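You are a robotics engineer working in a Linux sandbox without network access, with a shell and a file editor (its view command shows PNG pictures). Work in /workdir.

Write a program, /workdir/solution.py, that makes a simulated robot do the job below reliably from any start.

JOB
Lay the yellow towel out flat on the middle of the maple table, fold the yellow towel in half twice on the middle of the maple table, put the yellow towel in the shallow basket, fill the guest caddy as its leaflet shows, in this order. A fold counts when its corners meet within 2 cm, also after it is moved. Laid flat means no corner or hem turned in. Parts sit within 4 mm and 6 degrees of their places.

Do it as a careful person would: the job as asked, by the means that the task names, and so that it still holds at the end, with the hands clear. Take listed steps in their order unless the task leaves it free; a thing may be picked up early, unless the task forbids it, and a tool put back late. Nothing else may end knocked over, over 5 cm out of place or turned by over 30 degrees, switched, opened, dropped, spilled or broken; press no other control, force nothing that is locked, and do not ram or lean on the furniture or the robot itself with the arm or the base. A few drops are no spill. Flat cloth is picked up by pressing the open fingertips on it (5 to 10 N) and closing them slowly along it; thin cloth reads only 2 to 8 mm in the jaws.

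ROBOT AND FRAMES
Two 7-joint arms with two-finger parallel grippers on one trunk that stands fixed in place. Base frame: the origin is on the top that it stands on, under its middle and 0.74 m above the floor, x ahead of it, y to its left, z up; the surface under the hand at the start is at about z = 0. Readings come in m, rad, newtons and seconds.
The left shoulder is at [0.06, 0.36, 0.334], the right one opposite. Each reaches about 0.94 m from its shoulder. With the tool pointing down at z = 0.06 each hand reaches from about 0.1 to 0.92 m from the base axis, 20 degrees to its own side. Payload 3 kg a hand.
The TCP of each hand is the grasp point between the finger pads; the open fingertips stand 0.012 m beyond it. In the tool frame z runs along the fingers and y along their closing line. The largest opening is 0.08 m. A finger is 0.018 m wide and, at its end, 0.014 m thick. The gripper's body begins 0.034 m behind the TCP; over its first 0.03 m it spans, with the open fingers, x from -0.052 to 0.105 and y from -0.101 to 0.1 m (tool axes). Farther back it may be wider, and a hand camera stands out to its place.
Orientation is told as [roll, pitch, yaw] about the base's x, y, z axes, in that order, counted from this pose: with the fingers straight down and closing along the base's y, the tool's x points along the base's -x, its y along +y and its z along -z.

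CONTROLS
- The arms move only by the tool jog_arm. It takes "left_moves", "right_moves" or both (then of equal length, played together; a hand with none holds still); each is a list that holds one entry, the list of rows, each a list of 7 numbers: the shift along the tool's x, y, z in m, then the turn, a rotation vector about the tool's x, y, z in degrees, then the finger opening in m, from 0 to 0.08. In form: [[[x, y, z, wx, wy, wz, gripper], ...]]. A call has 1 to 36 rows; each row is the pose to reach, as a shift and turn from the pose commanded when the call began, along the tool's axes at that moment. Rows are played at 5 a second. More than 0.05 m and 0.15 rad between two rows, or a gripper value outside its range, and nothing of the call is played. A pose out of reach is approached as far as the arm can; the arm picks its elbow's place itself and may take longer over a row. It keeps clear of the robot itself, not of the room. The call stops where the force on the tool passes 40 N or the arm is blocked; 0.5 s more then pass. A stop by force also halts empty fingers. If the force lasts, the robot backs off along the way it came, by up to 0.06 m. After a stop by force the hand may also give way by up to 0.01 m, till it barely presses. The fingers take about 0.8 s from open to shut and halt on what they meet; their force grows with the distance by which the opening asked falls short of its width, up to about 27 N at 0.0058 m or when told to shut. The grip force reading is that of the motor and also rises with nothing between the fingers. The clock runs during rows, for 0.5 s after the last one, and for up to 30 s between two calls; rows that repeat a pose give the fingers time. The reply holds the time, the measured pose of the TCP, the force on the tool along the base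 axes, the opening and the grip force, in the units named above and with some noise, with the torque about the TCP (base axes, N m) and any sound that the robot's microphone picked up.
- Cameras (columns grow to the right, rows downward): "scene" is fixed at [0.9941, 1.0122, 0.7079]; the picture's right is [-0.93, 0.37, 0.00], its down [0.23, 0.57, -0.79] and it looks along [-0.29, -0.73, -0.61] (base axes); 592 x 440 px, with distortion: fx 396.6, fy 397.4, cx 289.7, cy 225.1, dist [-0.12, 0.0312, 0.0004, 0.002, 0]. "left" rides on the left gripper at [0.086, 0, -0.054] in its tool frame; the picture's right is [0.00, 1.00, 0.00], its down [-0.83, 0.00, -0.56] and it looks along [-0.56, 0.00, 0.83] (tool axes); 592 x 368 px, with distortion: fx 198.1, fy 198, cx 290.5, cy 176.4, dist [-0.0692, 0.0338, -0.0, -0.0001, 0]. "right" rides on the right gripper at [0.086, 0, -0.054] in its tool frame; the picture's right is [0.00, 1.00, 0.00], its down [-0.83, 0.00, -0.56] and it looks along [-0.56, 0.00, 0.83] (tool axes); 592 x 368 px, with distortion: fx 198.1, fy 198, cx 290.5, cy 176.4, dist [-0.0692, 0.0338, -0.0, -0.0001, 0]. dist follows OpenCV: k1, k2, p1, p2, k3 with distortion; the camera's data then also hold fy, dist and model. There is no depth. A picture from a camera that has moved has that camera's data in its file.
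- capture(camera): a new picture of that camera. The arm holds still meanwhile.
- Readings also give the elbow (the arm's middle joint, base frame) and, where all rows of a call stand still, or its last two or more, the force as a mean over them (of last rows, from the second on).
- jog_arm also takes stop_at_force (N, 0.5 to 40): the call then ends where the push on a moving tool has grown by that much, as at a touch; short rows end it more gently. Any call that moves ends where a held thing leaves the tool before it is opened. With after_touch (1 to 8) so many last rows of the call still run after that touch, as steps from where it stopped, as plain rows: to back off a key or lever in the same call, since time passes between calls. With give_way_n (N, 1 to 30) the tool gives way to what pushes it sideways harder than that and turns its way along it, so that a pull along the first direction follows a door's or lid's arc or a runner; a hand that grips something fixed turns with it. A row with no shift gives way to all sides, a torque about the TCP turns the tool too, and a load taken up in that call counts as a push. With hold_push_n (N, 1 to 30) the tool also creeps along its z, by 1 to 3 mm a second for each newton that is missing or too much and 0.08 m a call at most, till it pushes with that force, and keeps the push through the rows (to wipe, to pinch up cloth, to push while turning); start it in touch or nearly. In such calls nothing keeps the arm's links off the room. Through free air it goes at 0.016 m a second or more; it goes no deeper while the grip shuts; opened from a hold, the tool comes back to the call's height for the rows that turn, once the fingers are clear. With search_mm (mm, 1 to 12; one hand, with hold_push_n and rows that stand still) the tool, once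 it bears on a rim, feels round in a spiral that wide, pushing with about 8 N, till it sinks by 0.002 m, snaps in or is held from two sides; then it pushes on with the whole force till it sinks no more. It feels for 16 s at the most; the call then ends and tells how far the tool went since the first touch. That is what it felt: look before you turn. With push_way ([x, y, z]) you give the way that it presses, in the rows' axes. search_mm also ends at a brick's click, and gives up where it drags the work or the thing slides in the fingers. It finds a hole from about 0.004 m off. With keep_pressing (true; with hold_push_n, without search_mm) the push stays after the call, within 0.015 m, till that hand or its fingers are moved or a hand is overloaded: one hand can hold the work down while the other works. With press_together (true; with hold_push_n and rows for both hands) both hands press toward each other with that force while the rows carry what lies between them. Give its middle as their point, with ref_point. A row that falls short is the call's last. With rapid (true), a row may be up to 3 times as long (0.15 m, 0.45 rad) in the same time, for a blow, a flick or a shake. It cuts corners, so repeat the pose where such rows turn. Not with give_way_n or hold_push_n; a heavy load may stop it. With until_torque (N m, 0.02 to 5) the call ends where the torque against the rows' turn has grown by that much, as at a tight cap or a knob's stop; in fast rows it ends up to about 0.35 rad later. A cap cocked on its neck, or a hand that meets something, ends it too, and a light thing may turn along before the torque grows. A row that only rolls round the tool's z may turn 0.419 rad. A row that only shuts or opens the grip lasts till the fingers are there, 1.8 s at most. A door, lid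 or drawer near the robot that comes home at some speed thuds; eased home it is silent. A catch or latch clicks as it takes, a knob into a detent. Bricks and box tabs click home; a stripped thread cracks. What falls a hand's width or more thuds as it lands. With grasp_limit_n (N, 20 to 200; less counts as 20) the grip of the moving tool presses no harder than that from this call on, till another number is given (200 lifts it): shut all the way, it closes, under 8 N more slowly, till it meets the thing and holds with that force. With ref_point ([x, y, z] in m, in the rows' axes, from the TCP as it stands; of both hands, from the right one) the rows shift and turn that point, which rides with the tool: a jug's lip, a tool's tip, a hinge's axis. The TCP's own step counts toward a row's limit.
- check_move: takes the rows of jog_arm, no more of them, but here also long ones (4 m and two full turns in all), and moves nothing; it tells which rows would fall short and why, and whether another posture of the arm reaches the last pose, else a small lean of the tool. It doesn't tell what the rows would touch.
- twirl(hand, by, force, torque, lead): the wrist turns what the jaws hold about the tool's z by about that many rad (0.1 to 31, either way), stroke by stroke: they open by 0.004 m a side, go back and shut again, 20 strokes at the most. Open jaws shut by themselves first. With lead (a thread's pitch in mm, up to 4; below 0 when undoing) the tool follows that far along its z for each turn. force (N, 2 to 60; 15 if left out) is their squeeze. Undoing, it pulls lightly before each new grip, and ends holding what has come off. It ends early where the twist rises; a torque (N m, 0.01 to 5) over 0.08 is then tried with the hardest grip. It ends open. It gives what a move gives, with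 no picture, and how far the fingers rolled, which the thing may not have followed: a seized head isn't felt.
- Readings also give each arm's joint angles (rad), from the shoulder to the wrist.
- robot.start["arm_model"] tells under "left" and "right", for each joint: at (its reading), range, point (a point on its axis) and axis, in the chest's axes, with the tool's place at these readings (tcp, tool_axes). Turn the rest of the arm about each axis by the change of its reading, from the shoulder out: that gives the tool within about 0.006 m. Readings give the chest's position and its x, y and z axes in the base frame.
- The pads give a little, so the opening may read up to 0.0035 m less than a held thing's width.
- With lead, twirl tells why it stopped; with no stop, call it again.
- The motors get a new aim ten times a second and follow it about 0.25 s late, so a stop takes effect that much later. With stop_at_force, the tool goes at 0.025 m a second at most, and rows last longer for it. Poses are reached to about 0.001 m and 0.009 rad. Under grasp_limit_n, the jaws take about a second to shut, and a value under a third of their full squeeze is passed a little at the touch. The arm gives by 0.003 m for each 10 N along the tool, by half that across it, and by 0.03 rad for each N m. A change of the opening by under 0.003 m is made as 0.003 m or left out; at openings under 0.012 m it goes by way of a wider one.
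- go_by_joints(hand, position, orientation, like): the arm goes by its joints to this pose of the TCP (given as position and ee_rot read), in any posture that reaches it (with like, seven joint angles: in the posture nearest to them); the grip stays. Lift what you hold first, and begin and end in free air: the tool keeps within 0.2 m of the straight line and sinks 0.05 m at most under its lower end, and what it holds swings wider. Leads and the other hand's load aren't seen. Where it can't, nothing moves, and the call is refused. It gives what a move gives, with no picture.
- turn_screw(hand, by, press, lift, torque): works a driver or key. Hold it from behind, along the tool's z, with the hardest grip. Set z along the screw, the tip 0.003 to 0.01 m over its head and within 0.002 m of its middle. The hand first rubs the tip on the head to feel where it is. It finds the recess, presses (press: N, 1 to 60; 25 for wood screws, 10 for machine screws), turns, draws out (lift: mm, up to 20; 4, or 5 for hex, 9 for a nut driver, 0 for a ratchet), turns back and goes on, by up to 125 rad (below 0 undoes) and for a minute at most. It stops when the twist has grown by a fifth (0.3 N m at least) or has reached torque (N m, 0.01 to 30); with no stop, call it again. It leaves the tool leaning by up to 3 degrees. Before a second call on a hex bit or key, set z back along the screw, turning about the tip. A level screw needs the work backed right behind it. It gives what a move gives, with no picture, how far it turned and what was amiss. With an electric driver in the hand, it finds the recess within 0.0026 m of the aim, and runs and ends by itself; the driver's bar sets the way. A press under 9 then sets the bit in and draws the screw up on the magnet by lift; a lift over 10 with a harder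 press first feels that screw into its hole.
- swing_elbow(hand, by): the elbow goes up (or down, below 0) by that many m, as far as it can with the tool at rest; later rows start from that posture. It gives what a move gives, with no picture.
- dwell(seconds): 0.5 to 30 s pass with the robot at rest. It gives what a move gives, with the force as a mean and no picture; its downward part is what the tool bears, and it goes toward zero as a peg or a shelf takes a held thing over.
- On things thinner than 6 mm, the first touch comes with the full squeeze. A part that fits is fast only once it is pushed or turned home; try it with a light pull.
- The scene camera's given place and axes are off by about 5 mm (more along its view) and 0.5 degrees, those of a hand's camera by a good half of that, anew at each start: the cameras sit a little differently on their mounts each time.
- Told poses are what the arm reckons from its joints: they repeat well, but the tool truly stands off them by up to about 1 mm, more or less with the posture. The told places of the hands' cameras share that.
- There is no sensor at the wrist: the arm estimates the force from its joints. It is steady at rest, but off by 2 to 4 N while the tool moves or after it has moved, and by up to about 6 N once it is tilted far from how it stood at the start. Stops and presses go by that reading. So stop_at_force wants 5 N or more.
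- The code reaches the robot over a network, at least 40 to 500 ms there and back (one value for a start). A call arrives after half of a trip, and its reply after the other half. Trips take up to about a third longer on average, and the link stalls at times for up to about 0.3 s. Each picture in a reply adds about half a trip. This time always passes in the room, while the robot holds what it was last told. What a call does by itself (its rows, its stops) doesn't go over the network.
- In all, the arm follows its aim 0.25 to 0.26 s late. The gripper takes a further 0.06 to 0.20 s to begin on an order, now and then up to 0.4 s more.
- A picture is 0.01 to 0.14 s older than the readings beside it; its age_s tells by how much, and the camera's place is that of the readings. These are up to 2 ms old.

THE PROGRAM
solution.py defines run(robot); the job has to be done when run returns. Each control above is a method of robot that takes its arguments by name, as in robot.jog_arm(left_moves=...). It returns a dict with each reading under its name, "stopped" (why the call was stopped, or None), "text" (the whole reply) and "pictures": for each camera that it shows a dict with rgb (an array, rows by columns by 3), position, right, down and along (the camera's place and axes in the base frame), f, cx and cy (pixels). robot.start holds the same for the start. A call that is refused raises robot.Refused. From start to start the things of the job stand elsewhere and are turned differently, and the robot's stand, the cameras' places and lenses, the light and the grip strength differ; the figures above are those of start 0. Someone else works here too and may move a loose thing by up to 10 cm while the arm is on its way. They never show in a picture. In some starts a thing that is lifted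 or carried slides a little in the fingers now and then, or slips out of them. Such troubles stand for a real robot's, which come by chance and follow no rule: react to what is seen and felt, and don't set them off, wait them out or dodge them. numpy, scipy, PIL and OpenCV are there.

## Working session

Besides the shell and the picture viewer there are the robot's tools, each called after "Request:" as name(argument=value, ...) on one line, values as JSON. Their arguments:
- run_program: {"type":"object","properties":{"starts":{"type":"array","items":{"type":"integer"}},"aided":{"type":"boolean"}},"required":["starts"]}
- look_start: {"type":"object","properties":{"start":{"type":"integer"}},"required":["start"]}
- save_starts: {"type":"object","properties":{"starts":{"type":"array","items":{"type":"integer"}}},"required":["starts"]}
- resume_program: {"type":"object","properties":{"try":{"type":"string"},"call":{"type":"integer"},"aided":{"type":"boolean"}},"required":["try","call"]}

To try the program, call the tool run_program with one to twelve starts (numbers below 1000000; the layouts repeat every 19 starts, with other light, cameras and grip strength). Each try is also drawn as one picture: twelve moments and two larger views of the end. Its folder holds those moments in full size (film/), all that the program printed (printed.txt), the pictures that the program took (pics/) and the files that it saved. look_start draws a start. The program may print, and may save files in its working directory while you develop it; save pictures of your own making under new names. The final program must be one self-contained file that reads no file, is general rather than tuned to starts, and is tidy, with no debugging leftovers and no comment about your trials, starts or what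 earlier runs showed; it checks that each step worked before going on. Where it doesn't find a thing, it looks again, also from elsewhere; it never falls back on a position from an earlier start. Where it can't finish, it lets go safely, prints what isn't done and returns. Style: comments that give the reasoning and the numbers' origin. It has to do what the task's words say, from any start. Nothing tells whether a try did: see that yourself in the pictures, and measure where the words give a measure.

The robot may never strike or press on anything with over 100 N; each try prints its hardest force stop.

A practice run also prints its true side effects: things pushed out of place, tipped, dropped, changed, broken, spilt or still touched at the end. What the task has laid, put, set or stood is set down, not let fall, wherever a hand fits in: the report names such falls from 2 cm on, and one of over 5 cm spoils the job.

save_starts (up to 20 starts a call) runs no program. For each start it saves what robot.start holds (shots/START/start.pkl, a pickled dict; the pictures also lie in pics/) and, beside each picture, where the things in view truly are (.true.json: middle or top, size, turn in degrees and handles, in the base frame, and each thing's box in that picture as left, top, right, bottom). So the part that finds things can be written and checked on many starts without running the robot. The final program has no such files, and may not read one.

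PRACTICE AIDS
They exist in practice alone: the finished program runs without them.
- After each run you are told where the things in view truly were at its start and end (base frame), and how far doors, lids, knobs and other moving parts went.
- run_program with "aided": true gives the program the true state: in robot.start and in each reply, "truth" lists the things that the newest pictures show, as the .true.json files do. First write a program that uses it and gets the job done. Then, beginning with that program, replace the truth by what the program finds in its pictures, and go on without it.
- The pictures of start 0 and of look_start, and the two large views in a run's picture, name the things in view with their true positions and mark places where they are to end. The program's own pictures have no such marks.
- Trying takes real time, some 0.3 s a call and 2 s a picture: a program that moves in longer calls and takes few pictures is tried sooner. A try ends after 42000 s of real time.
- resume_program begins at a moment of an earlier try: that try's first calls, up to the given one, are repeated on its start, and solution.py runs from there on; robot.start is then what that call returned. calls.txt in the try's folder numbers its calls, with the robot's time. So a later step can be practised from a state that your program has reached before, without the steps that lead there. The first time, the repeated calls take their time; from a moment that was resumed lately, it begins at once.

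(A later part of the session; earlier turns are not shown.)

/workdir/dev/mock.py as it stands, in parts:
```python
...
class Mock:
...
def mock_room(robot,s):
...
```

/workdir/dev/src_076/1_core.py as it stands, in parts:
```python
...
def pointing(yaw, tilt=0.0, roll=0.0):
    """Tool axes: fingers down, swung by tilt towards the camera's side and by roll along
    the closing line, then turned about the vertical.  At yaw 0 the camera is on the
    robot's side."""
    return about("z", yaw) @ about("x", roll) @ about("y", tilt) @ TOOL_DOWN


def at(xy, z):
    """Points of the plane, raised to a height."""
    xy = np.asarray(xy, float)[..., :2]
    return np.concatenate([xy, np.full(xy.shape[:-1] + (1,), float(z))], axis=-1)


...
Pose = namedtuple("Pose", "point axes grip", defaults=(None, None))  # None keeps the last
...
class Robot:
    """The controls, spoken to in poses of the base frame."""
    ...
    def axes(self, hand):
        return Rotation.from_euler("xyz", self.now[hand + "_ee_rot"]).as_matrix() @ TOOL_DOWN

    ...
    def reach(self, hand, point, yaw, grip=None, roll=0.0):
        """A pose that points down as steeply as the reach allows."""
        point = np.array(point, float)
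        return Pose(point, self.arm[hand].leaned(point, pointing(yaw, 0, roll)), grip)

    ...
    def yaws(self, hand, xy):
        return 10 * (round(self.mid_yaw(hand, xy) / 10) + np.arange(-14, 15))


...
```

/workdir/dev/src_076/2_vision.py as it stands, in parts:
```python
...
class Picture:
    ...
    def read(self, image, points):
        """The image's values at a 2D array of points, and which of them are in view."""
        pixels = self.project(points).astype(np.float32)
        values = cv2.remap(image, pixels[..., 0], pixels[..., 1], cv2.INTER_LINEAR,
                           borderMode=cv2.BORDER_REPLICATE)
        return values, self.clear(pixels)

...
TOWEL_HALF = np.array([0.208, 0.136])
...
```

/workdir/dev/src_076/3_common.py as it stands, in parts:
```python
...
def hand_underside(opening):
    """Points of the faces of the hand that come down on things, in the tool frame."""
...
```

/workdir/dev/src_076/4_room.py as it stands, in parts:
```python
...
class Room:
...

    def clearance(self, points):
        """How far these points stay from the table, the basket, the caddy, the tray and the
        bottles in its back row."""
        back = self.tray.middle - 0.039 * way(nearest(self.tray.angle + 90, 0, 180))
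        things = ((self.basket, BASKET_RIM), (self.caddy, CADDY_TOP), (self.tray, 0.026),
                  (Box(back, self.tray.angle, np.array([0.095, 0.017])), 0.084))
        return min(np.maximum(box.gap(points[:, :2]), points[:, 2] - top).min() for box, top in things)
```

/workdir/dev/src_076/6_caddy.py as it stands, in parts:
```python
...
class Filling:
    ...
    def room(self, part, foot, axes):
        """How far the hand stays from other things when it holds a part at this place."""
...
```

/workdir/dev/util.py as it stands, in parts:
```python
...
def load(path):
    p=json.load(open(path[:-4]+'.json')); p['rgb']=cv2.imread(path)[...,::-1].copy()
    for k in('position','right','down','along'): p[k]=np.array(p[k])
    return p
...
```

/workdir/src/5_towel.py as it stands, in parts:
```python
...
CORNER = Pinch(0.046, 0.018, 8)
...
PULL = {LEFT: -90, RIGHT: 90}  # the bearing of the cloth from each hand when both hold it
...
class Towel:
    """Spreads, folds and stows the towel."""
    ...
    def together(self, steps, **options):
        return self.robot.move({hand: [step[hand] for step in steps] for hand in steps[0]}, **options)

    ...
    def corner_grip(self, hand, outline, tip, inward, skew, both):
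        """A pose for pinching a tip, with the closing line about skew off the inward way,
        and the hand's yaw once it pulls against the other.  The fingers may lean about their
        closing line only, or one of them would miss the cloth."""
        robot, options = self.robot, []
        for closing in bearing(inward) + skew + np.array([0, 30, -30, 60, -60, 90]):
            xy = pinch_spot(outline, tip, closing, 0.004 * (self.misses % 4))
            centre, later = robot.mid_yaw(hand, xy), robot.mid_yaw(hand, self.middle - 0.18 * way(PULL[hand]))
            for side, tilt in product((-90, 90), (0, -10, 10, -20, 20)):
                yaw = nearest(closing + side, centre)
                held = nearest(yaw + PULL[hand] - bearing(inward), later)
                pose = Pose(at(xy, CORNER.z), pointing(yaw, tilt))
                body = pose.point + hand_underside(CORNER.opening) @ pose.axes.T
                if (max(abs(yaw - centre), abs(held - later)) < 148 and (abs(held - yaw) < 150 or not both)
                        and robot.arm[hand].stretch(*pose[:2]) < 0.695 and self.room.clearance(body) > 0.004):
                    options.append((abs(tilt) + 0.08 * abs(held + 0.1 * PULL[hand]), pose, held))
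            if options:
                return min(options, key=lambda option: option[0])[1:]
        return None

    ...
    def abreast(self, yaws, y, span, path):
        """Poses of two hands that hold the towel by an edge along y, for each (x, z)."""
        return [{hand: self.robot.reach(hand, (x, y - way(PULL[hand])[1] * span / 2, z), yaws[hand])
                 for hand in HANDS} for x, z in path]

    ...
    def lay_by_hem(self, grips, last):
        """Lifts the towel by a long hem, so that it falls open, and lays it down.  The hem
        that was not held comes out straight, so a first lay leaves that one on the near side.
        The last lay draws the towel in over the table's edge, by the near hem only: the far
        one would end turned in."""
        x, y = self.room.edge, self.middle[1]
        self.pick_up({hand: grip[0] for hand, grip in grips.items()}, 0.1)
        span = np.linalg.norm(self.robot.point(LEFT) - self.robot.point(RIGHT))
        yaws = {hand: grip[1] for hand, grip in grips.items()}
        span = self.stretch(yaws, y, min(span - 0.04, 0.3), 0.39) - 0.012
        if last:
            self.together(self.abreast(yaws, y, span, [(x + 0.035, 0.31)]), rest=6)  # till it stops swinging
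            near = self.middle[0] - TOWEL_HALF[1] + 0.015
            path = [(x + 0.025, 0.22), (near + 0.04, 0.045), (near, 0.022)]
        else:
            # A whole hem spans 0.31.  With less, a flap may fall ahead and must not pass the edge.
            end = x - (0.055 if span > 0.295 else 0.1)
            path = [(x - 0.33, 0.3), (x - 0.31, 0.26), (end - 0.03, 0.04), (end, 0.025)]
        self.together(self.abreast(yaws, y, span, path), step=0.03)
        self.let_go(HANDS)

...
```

```bash
cd /workdir; for d in $(ls runs | cut -c1-3 | uniq); do n=$(ls -d runs/${d}_* | wc -l); f=$(ls -d runs/${d}_* | head -1); echo -n "$d:$n($(ls -d runs/${d}_* | head -1 | sed 's/.*start//')) "; done; echo; ls runs/076_start1307 runs/076_start1307/pics | head -30
```

```text
002:1(3) 003:1(3) 005:2(11) 006:1(11) 007:1(11) 008:1(11) 009:6(11) 010:1(11) 011:1(11) 012:1(11) 013:1(11) 014:1(11) 015:1(11) 016:1(11) 017:1(11) 018:1(11) 019:1(11) 020:1(11) 021:1(11) 022:1(11) 023:1(11) 024:1(11) 025:1(11) 026:1(11) 027:1(11) 028:1(11) 029:1(11) 030:1(11) 031:1(11) 032:1(11) 033:1(11) 034:1(11) 035:1(11) 036:1(11) 037:1(11) 038:10(190) 039:5(203) 040:2(190) 041:8(190) 042:4(191) 043:8(192) 044:1(302) 045:1(302) 046:4(191) 047:6(191) 048:1(198) 049:1(198) 050:1(198) 051:1(198) 052:1(198) 053:1(198) 054:1(198) 055:1(198) 056:1(198) 057:1(198) 058:12(399) 059:12(500) 060:1(415) 061:1(415) 062:1(415) 063:1(415) 064:1(415) 065:1(415) 066:1(415) 067:12(600) 068:1(405) 069:1(412) 070:12(700) 071:12(800) 072:12(900) 073:12(1001) 074:12(1102) 075:12(1200) 076:12(1300) 
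runs/076_start1307:
calls.txt
film
film.png
log.txt
pics
printed.txt
solution.py

runs/076_start1307/pics:
000_left.json
000_left.png
000_right.json
000_right.png
000_scene.json
000_scene.png
003_left.json
003_left.png
005_left.json
005_left.png
006_left.json
006_left.png
009_left.json
009_left.png
011_right.json
011_right.png
014_right.json
014_right.png
016_left.json
016_left.png
```

```bash
cd /workdir; grep -v "merit\|^S " runs/076_start1301/log.txt | cut -c1-170 | head -70; ls runs/076_start1301/film; cat > dev/t40.py <<'E'
import glob,json,sys,re
for f in sorted(glob.glob(sys.argv[1]+'/pics/*.true.json')):
    t=json.load(open(f)); t=t['things'] if isinstance(t,dict) else t
    for x in t:
        if x['name']==sys.argv[2]: print(f.split('/')[-1],x.get('centre'),x.get('tilt'))
E
python3 dev/t40.py runs/076_start1301 'mini shampoo' | head -40; ls runs/076_start1301/pics | wc -l
```

```text
room 0.3258 0.736 (array([0.527, 0.568]), -3.0) (array([ 0.447, -0.022]), 94.0) (array([ 0.632, -0.011]), 100.0) [0.19,0.778] [0.494,1.042]
basket now (array([0.526, 0.567]), -3.0) (array([0.221, 0.606]), -90.0) 24.6
slide grip 0.011 [0.7,0.7,-0.5]
basket now (array([0.215, 0.603]), np.float64(-92.0)) (array([0.221, 0.606]), -90.0) 48.8
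caddy now (array([ 0.633, -0.012]), 100.0) (array([ 0.633, -0.059]), 100.0)
slide grip 0.0292 [-1.8,-0.5,-1.4]
caddy now (array([ 0.63 , -0.062]), 100.0) (array([ 0.63 , -0.062]), 100.0)
towel plan [0.579,0.32] 0.32 0.155
look t=90/90 a0.33 223x196@498,303,169 f46 [[515,270,2],[376,274,5],[422,327,51],[604,244,3]] 0.33 
 pinched m1 [416.3,276.3,20.3,9.8,-139.1]
 hangs 0.3386
look t=122/202 a0.38 264x235@562,382,130 f96 [[537,324,18],[595,539,5],[630,424,3],[564,209,3]] 0.37 
 pinched m1 [564.2,245.9,15.7,7.6,-94.5]
 hangs 0.52
trailed t=156/293 a1.84 1313x179@659,919,81 f97 [[608,567,49],[585,248,3],[569,485,3],[560,553,296]] 0.33 
 pinched m1 [572.4,285.0,17.4,7.6,68.4]
 taut 0.41 0.4729 0.52 0.0035 0.0067
look t=186/376 a0.59 453x174@599,337,92 f93 [[476,403,3],[682,85,25],[493,240,3],[676,576,14]] 0.57 
 hem -6.661 [0.682,0.08] [0.47,0.402] True True
 by hem 0.5904 True
 pinched m1 [504.8,383.6,15.7,8.0,33.3] [664.1,124.1,18.3,8.2,33.5]
 taut 0.2659 0.3046 0.39 0.0044 0.0068
look t=218/469 a0.78 422x211@570,303,91 f30 [[615,492,9],[622,118,37],[477,103,3],[469,512,3]] 0.75 
 hem -8.073 [0.471,0.096] [0.465,0.512] True True
 by hem 0.7786 True
 pinched m1 [481.1,474.4,15.7,7.0,0.9] [504.1,118.7,16.0,7.4,61.1]
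 taut 0.3 0.3561 0.39 0.0064 0.0044
look t=252/570 a1.00 410x276@575,326,86 f14 [[723,524,3],[685,108,3],[425,138,3],[455,538,3]] 0.97 
look t=254/572 a1.01 411x278@575,326,86 f14 [[723,524,3],[685,108,3],[425,138,3],[455,538,3]] 0.97 
look t=259/577 a1.01 411x278@582,328,86 f15 [[723,524,3],[685,108,3],[425,138,3],[455,538,3]] 0.97 
check 1 [3.2,5.7] 14.43 [0.578,0.327] 85.65 ledge False
 pinched m1 [697.2,314.4,16.8,7.6,-185.2] [461.2,336.2,17.1,7.4,-5.3]
  lifted 0.0041 0.0043
  laid 0.0038 0.0041
look t=300/697 a0.52 280x211@609,273,88 f6 [[717,410,3],[719,410,9],[712,135,8],[707,135,3]] 0.51 GAP2 [2,0] [5,0]
look t=305/702 a0.52 281x211@616,276,88 f6 [[717,410,3],[719,410,9],[712,135,8],[707,135,3]] 0.51 GAP2 [2,0] [5,0]
check 2 [2.9,5.5] 5.63 [0.612,0.274] 88.16 ledge 1
 pinched m1 [697.5,270.0,21.4,9.8,-181.9] [531.0,276.6,20.1,8.2,-1.8]
  lifted 0.0091 0.008
  laid 0.0079 0.0076
look t=336/822 a0.27 208x145@635,240,88 f8 [[714,337,8],[701,343,3],[707,344,19],[714,338,14]] 0.27 GAP4 14
look t=344/829 a0.27 209x146@643,243,88 f9 [[714,337,8],[701,343,3],[707,344,19],[714,338,14]] 0.27 GAP4 14
check 4 [-2.3,4.9] 8.714 [0.639,0.242] 88.02 ledge 4
basket now (array([0.214, 0.604]), np.float64(-92.0)) (array([0.465, 0.45 ]), np.float64(-115.0)) 348.6
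slide grip 0.011 [1.6,1.1,0.7]
basket now (array([0.462, 0.45 ]), np.float64(-117.0)) (array([0.465, 0.45 ]), np.float64(-115.0)) 370.6
look t=374/857 a0.26 207x144@634,241,88 f8 [[714,337,8],[701,343,3],[707,344,19],[714,338,14]] 0.27 GAP4 14
look t=379/861 a0.27 209x145@644,244,88 f9 [[714,337,8],[701,343,3],[707,344,19],[714,338,14]] 0.27 GAP4 14
check 4 [-0.55,-0.505] 8.377 [0.639,0.242] 88.17 ledge 4
 pinched m0 [647.7,318.1,25.0,19.0,-91.7] [643.1,169.7,28.4,18.1,88.1]
look t=412/1034 a0.23 217x122@459,451,61 f15 [[558,509,15],[547,517,11],[548,524,27],[558,508,21]] 0.23 GAP4 19
look t=418/1039 a0.23 216x122@465,454,62 f16 [[558,509,15],[547,517,11],[548,524,27],[558,508,21]] 0.23 GAP4 19
smooth [8.7,-22.8] 15.17 ledge 17
stroke z 0.038 6 tcp 38.7 34.9 f [-0.2,2.0,2.6] [-1.4,2.7,6.9]
stroke z 0.043 0 tcp 43.4 42.9 f [0.2,0.2,-0.7] [-0.2,1.0,-0.8]
stroke z 0.039 0 tcp 39.6 39.2 f [1.1,-1.2,0.5] [-2.0,1.2,1.6]
look t=446/1104 a0.28 215x150@465,449,53 f12 [[584,488,15],[574,498,11],[576,505,27],[584,487,21]] 0.28 GAP4 20
look t=452/1109 a0.28 214x151@471,453,53 f10 [[584,488,15],[574,498,11],[576,505,27],[584,487,21]] 0.28 GAP4 20
smooth [6.4,5.6] 11.12 ledge 18
END t=452/1110  [[584,488,15],[574,498,11],[576,505,27],[584,487,21]] 0.28 GAP4 20
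00_0s.png
01_36s.png
02_90s.png
03_122s.png
04_180s.png
05_246s.png
06_325s.png
07_380s.png
08_407s.png
09_418s.png
10_446s.png
11_461s.png
128
```

```bash
cd /workdir; python3 - <<'E'
from PIL import Image
import glob
fs=sorted(glob.glob('runs/076_start1301/film/*.png'))
ims=[Image.open(f) for f in fs]; print(ims[0].size)
w,h=ims[0].size
W=Image.new('RGB',(w*4//2*1,h*3//2))
for i,im in enumerate(ims): W.paste(im.resize((w//2,h//2)),((i%4)*(w//2),(i//4)*(h//2)))
W.save('v/f1301.png'); print(W.size)
E
ls runs/076_start1301/pics | grep png | tr '\n' ' '
```

```text
(640, 400)
(1280, 600)
000_left.png 000_right.png 000_scene.png 004_left.png 006_left.png 007_left.png 010_left.png 012_right.png 015_right.png 017_left.png 020_left.png 035_left.png 040_right.png 056_right.png 059_left.png 060_scene.png 074_right.png 082_left.png 083_scene.png 097_right.png 101_right.png 102_scene.png 116_left.png 117_scene.png 132_left.png 133_scene.png 149_left.png 150_scene.png 152_left.png 153_scene.png 156_left.png 157_scene.png 174_left.png 175_scene.png 178_left.png 179_scene.png 194_left.png 195_scene.png 199_left.png 200_scene.png 203_left.png 216_left.png 218_left.png 219_scene.png 222_left.png 223_scene.png 224_scene.png 230_scene.png 232_scene.png 235_scene.png 238_scene.png 241_left.png 242_scene.png 245_left.png 246_scene.png 247_scene.png 254_scene.png 260_scene.png 266_scene.png 268_left.png 269_scene.png 272_left.png 273_scene.png 274_scene.png 
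```

View /workdir/v/f1301.png

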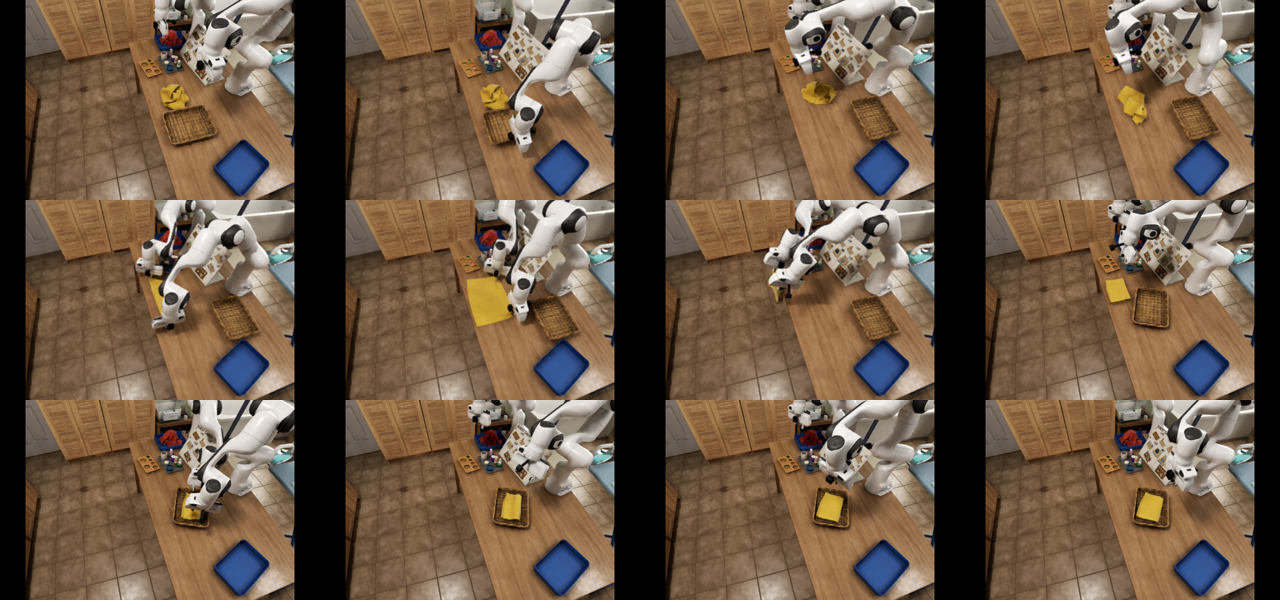

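```bash
cd /workdir; python3 - <<'E'
from PIL import Image, ImageDraw
import glob,json,numpy as np
fs=sorted(glob.glob('runs/076_start1301/pics/*_scene.png'))
d=json.load(open(fs[0][:-4]+'.json'))
A=np.column_stack([d['right'],d['down'],d['along']]); l=(np.array([.42,0,.04])-d['position'])@A
u,v=l[0]/l[2]*d['f']+d['cx'],l[1]/l[2]*d['f']+d['cy']
sel=[f for f in fs if int(f.split('/')[-1][:3]) in (0,60,83,102,117,133,150,175,195,219,238,274)]
W=Image.new('RGB',(4*300,3*240))
for i,f in enumerate(sel):
    im=Image.open(f).crop((int(u-50),int(v-40),int(u+50),int(v+40))).resize((300,240),Image.BICUBIC); ImageDraw.Draw(im).text((4,4),f.split('/')[-1][:3],fill='red'); W.paste(im,((i%4)*300,(i//4)*240))
W.save('v/f1301b.png')
E
```

```text
(no output)
```

View /workdir/v/f1301b.png

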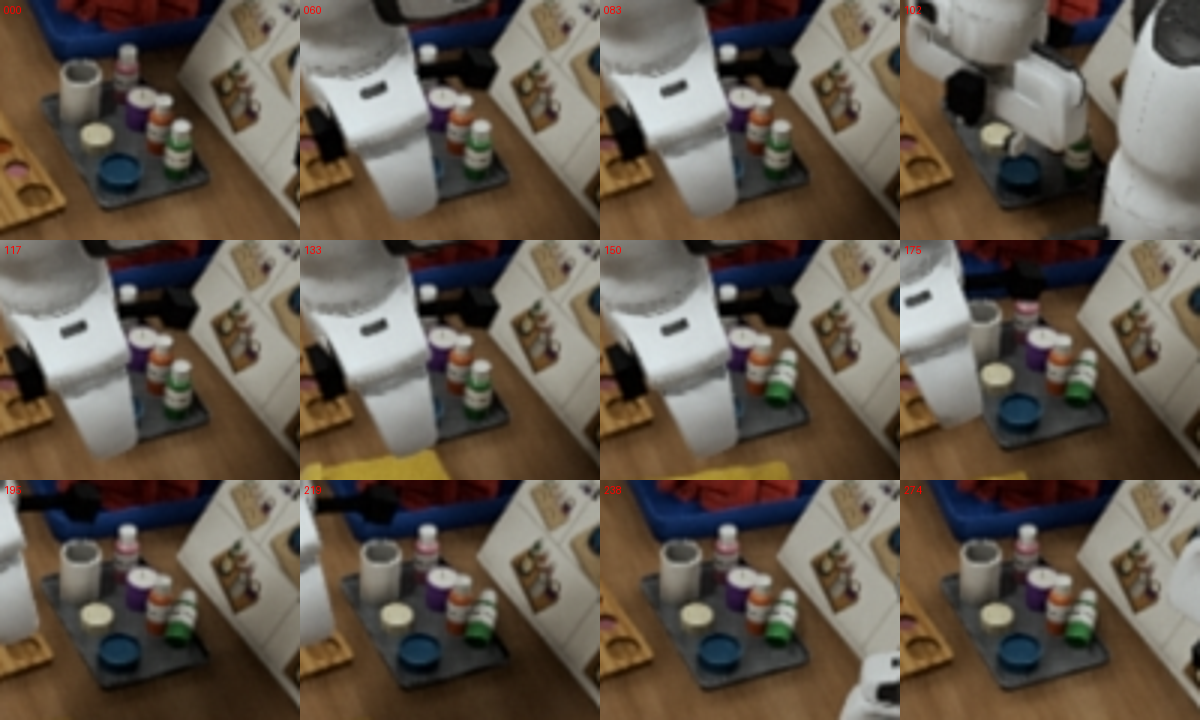

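```bash
cd /workdir; sed -n '130,152p' runs/076_start1301/calls.txt | cut -c1-220; cat dev/t32.py; python3 - <<'E'
import json,glob
for s in (5,9,1,2,10,11,14,16,4):
    f=glob.glob('/workdir/shots/%d/pics/*scene.true.json'%s)
    if not f: continue
    t=json.load(open(f[0])); t=t['things'] if isinstance(t,dict) else t
    P=[(x['name'][:12],[round(v,3) for v in x['centre'][:2]]) for x in t if 'centre' in x and any(k in x['name'] for k in('mini','cup','candle'))]
    print(s,sorted(P,key=lambda p:-p[1][1])[:3])
E
```

```text
130 262.7 s jog_arm
131 266.6 s jog_arm
132 268.7 s jog_arm
133 270.5 s jog_arm
134 278.8 s jog_arm
135 281.0 s jog_arm
136 285.8 s jog_arm
137 290.2 s jog_arm
138 292.2 s jog_arm
139 293.6 s jog_arm
140 295.1 s jog_arm
141 296.9 s jog_arm
142 299.9 s jog_arm
143 300.1 s capture
144 300.3 s capture
145 302.2 s jog_arm
146 305.0 s jog_arm
147 305.1 s capture
148 305.4 s capture
149 307.1 s jog_arm
150 308.7 s jog_arm
151 311.3 s jog_arm
152 312.7 s jog_arm
src=open('/workdir/dev/t31.py').read().split("if __name__")[0]; exec(src)
def stack(*a): pass
LEAF={2:(.216,.035,98),3:(.198,-.076,98),5:(.198,.057,85),6:(.247,-.148,87),8:(.211,-.046,97),10:(.226,.007,93),14:(.192,.005,88),15:(.235,-.405,89),16:(.205,.037,93),7:(.207,-.089,90),9:(.21,.07,98),12:(.22,-.04,91),13:(.202,-.05,89),17:(.224,-.043,83),18:(.19,-.037,90)}
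for s in range(19):
    m=Mock([]); robot=m.R=Robot(m); room=mock_room(robot,s); T=Towel(robot,room); print('layout',s,end=' ')
    oj=m.jog_arm; J=[]; S=[]
    def jog(**k):
        r=oj(**k); J.append(r['left_joint angles']+r['right_joint angles']); S.append([robot.arm[h].stretch(np.array(r[h+'_position']),Rotation.from_euler('xyz',r[h+'_ee_rot']).as_matrix()@TOOL_DOWN) for h in HANDS]); return r
    m.jog_arm=jog
    T.measure=lambda xy,z,yaw=0:(T.box._replace(angle=nearest(T.box.angle,90,180)),0,[])
    try:
        T.box=Box(T.middle,90,TOWEL_HALF); T.fold(1); T.fold(2); b=T.box; F=np.array(J[-3]).round(2)
        def shift(goals,cloth): room.basket=goals[0]
        room.shift_basket=shift; room.offer_basket(T.box); n=len(J); T.stow(); A_=np.array(J[n:])
        leaf=np.array(LEAF.get(s,(.22,room.y_mid-.23,90)))
        print('j5,6 fold2',F[[4,5,11,12]],'basket',room.basket.middle.round(3),'stretch',np.min(S[n:],0).round(3),np.max(S[n:],0).round(3),'leaflet %.0f'%(1000*min(clear(j[7:],leaf,SG) for j in A_)+34),'gap',room.basket.gap(b.outline()).min().round(3))
    except Trouble as e: print(e)
5 [('mini shampoo', [0.402, 0.048]), ('mini body wa', [0.406, -0.002]), ('votive candl', [0.41, -0.055])]
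9 [('mini shampoo', [0.405, 0.054]), ('mini body wa', [0.409, 0.005]), ('votive candl', [0.414, -0.048])]
1 [('mini shampoo', [0.433, -0.015]), ('mini body wa', [0.423, -0.064]), ('votive candl', [0.412, -0.116])]
2 [('mini shampoo', [0.415, 0.006]), ('mini body wa', [0.415, -0.044]), ('votive candl', [0.415, -0.097])]
10 [('mini shampoo', [0.437, -0.004]), ('mini body wa', [0.427, -0.053]), ('votive candl', [0.417, -0.105])]
11 [('mini shampoo', [0.403, -0.013]), ('mini body wa', [0.408, -0.062]), ('votive candl', [0.413, -0.115])]
14 [('mini shampoo', [0.41, -0.015]), ('mini body wa', [0.413, -0.065]), ('votive candl', [0.416, -0.118])]
16 [('mini shampoo', [0.408, 0.008]), ('mini body wa', [0.408, -0.042]), ('votive candl', [0.408, -0.095])]
4 [('mini shampoo', [0.404, -0.067]), ('mini body wa', [0.41, -0.117]), ('votive candl', [0.415, -0.169])]
```

```bash
cd /workdir; python3 - <<'E'
import re
p='src/4_room.py'; s=open(p).read()
s=s.replace('''    def clearance(self, points):
        """How far these points stay from the table, the basket, the caddy, the tray and the
        bottles in its back row."""
''','''    def clearance(self, pose):
        """How far a hand in this pose stays from the basket, the caddy, the tray and the
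        bottles in its back row."""
        points = pose.point + hand_underside(pose.grip) @ pose.axes.T
''')
open(p,'w').write(s)
p='src/5_towel.py'; s=open(p).read()
s=s.replace('''                pose = Pose(at(xy, CORNER.z), pointing(yaw, tilt))
                body = pose.point + hand_underside(CORNER.opening) @ pose.axes.T
''','''                pose = Pose(at(xy, CORNER.z), pointing(yaw, tilt), CORNER.opening)
''').replace("self.room.clearance(body) > 0.004):\n                    options.append((abs(tilt) + 0.08 * abs(held + 0.1 * PULL[hand]), pose, held))",
"self.room.clearance(pose) > 0.004):\n                    options.append((abs(tilt) + 0.08 * abs(held + 0.1 * PULL[hand]), Pose(*pose[:2]), held))")
s=s.replace('''            self.together(self.abreast(yaws, y, span, [(x + 0.035, 0.31)]), rest=6)  # till it stops swinging
            near = self.middle[0] - TOWEL_HALF[1] + 0.015
            path = [(x + 0.025, 0.22), (near + 0.04, 0.045), (near, 0.022)]
''','''            near = self.middle[0] - TOWEL_HALF[1] + 0.015
            path = [(x + 0.025, 0.22), (near + 0.04, 0.045), (near, 0.022)]
            # The right hand ends beside the bottles, and turns if it has less than 1 cm there.
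            yaws[RIGHT] += max((0, 15, -15, 30, -30), key=lambda turn: min(0.01, self.room.clearance(
                self.robot.reach(RIGHT, (near, y - span / 2, 0.022), yaws[RIGHT] + turn, CORNER.opening))))
            self.together(self.abreast(yaws, y, span, [(x + 0.035, 0.31)]), rest=6)  # till it stops swinging
''')
open(p,'w').write(s)
E
cat > dev/t41.py <<'E'
src=open('/workdir/dev/t31.py').read().split("if __name__")[0]; exec(src)
for s in range(19):
    m=Mock([]); robot=m.R=Robot(m); room=mock_room(robot,s); T=Towel(robot,room)
    near=T.middle[0]-TOWEL_HALF[1]+.015; y=T.middle[1]
    print(s,T.middle.round(3),'R',[round(1000*room.clearance(robot.reach(RIGHT,(near,y-.175,.022),a,.046))) for a in range(-60,241,30)],'L',min(round(1000*room.clearance(robot.reach(LEFT,(near,y+.175,.022),a,.046))) for a in range(-210,91,30)))
E
python3 build.py final && python3 dev/t41.py; cat dev/m_stroke.py; sed -n 1,40p dev/t31.py | cut -c1-200
```

```text
unused set() set()
1744 lines
[np.float64(-0.035), np.float64(0.035)]
[np.float64(-0.037), np.float64(0.031)]
0 [0.583 0.243] R [68, 37, 32, 36, 44, 44, 44, 37, 32, 36, 47] L 10
1 [0.583 0.295] R [33, 18, 17, 30, 10, 9, 33, 18, 17, 30, 50] L 10
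2 [0.583 0.298] R [24, 2, 12, 30, -5, 12, 24, 2, 12, 30, 30] L 10
3 [0.583 0.221] R [41, 19, 20, 30, 17, 15, 41, 19, 20, 30, 36] L 10
4 [0.583 0.255] R [48, 30, 29, 30, 23, 30, 44, 30, 29, 30, 41] L 10
5 [0.583 0.32 ] R [14, -5, 10, 11, -11, 24, 14, -5, 10, 11, 24] L 10
6 [0.583 0.1  ] R [23, 6, 18, 30, -2, 19, 23, 6, 18, 30, 30] L 10
7 [0.583 0.274] R [55, 56, 57, 41, 41, 49, 54, 55, 55, 41, 41] L 10
8 [0.583 0.19 ] R [30, 7, 6, 30, 0, 4, 30, 7, 6, 30, 38] L 10
9 [0.583 0.32 ] R [7, -12, 8, 8, -14, 21, 7, -12, 8, 8, 17] L 10
10 [0.583 0.296] R [30, 6, 6, 30, -1, -2, 30, 6, 6, 30, 39] L 10
11 [0.583 0.289] R [30, 15, 18, 30, 7, 25, 30, 15, 18, 30, 30] L 10
12 [0.583 0.194] R [23, 8, 18, 28, 1, 26, 23, 8, 18, 30, 30] L 10
13 [0.583 0.213] R [30, 15, 18, 30, 7, 19, 30, 15, 18, 30, 36] L 10
14 [0.583 0.311] R [52, 30, 30, 30, 28, 29, 44, 30, 30, 30, 41] L 10
15 [ 0.583 -0.091] R [38, 20, 19, 30, 12, 24, 38, 20, 19, 30, 30] L 10
16 [0.583 0.3  ] R [23, 6, 18, 30, -2, 19, 23, 6, 18, 30, 30] L 10
17 [0.583 0.199] R [28, 3, 4, 30, -4, 4, 28, 3, 4, 30, 30] L 10
18 [0.583 0.2  ] R [23, 6, 18, 30, -2, 19, 23, 6, 18, 30, 30] L 10
_CAP=600
Filling.run=lambda self:None
Room.return_caddy=lambda self:None
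def _stroke(self,box,aim,z,push):
    robot=self.robot
    ends=nearest(box.angle,self.ends,180)
    spot=box.middle+(box.half[0]-0.037)*way(ends)-(box.half[1]-0.05)*way(aim)
    robot.travel({LEFT:Pose(at(spot,0.1),pointing(nearest(aim,robot.mid_yaw(LEFT,spot),180)),0.016)})
    robot.go(LEFT,Pose(at(spot,0.06)),rest=2); f0=robot.force(LEFT)
    robot.go(LEFT,Pose(at(spot,z)),step=0.005,stop_at_force=8,rest=1); p=robot.point(LEFT); f1=robot.force(LEFT)
    opt=dict(hold_push_n=push) if push else dict(stop_at_force=20)
    robot.go(LEFT,*([Pose(p)]*(3 if push else 0)),Pose(p-at(0.014*way(aim),0)),step=0.003,**opt)
    note('stroke z',z,push,'tcp',p[2]*1000,robot.point(LEFT)[2]*1000,'f',f1-f0,robot.force(LEFT)-f0)
    self.lift([LEFT],0.08)
    stack(self,'pat  ',aim)
def _check(self):
    basket,z=self.room.basket,BASKET_FLOOR+4*LAYER-0.003
    self.ends=self.ends0+basket.angle
    kinds=[(0.043,0),(0.039,0),(0.038,6)]; k=int(abs(self.robot.link.start['pictures']['scene']['position'][0])*1e4)%3
    box,flaw,pictures=self.measure(basket.middle,z,25)
    aim=nearest(box.angle+90,basket.angle+self.crease,180)
    note('smooth',(box.half-self.box.half)*2000,flaw*1000,'ledge',ledge(pictures,box,aim+180,z)*1000)
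    stack(self,'pat  ',aim)
    for zz,push in kinds[k:]+kinds[:k]:
        _stroke(self,box,aim,zz,push)
    box,flaw,pictures=self.measure(basket.middle,z,25)
    note('smooth',(box.half-self.box.half)*2000,flaw*1000,'ledge',ledge(pictures,box,aim+180,z)*1000)
Towel.check_stowed=_check
def _ret(self):
    pass
Room.return_basket=_ret
exec(open('/workdir/dev/mock.py').read())
def note(*a): pass
m=Mock([]); robot=m.R=Robot(m); A=robot.arm[RIGHT]
def fore(j,sg):
    tcp,tool,P,ax=A.forward(np.array(j)); w=P[5]; y=sg*ax[5]; z=unit(ax[4]*np.sign(ax[4]@(w-P[3])))
    return [(w+y*a+z*b,r) for a,b,r in ((0.085,0,.045),(0.045,0,.048),(0,0,.05),(.085,-.05,.035),(.08,-.1,.03),(.06,-.15,.035),(.03,-.2,.05),(0,-.25,.06))]
def clear(j,leaf,sg=1):
    d=[]
    for p,r in fore(j,sg):
        q=(p[:2]-leaf[:2])@spin(leaf[2]-90); a=np.array([abs(q[0]),p[2]]); e0,e1=np.array([.0965,0]),np.array([0,.265]); t=np.clip((a-e0)@(e1-e0)/((e1-e0)@(e1-e0)),0,1)
        d.append(np.hypot(np.linalg.norm(a-e0-t*(e1-e0)),max(abs(q[1])-.21,0))-r)
    return min(d)
for j,l in (([0.962,0.768,0.084,1.782,-0.094,0.368,-0.04],(.224,-.043,83)),([1.038,0.78,0.059,1.794,-0.098,0.335,0.042],(.22,-.04,91))):
    print([round(clear(j,np.array(l),sg),3) for sg in (1,-1)])
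SG=1 if clear(j,np.array(l),1)<clear(j,np.array(l),-1) else -1
L={.33:[(.198,.057,85),(.21,.07,98)],.28:[(.216,.035,98),(.226,.007,93),(.205,.037,93)],.18:[(.224,-.043,83),(.22,-.04,91),(.19,-.037,90)],.08:[(.247,-.148,87)],-.12:[(.235,-.405,89)]}
TY={.33:.239,.28:.235,.18:.145,.08:.044,-.12:-.149}
def trial(ym,ang,dx,dt,lean,gap=.02):
    towel=Box(np.array([.613+dx,TY[ym]]),90,np.array([.104,.068]))
    mid=spin(ang)@[np.array([.36,ym])@way(ang)+.153+dt,(towel.corners()@way(ang+90)).max()+.118+gap]
    st=[];j6=[];sl=[]
    for u,z in ((.15,.15),(.11,.12),(0,.043),(-.05,.038)):
        P=back_to_back(mid+u*way(ang-90),z,.158,ang,(max(24-lean,10),lean)); p=P[RIGHT]; st.append(A.stretch(p.point,p.axes)); sl.append(robot.arm[LEFT].stretch(*P[LEFT][:2])); j=A.posture(p.point,p.a
        if j is None: return 'unreachable'
        j6.append(j[5])
    return 'basket %s stretch %.3f left %.3f j6 %.2f worst %3.0f actual %s'%(mid.round(3),max(st),min(sl),min(j6),1000*clear(j,np.array([.24,ym-.217,84]),SG),[round(1000*clear(j,np.array(l),SG)) for l
if __name__=='__main__':
  for ym in L:
    lean=np.interp(ym+.14,[.1,.46],[2,20])
    for ang,dx,dt,ln in ((65,0,0,lean),(65,.035,0,lean),(65,.035,.03,lean),(65,.035,.06,lean),(55,.035,.03,lean),(55,.035,.06,lean),(75,.035,.03,lean),(65,.035,.03,max(lean-8,2)),(65,.035,.06,max(lean
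        print(ym,ang,dx,dt,round(ln),trial(ym,ang,dx,dt,ln))
```

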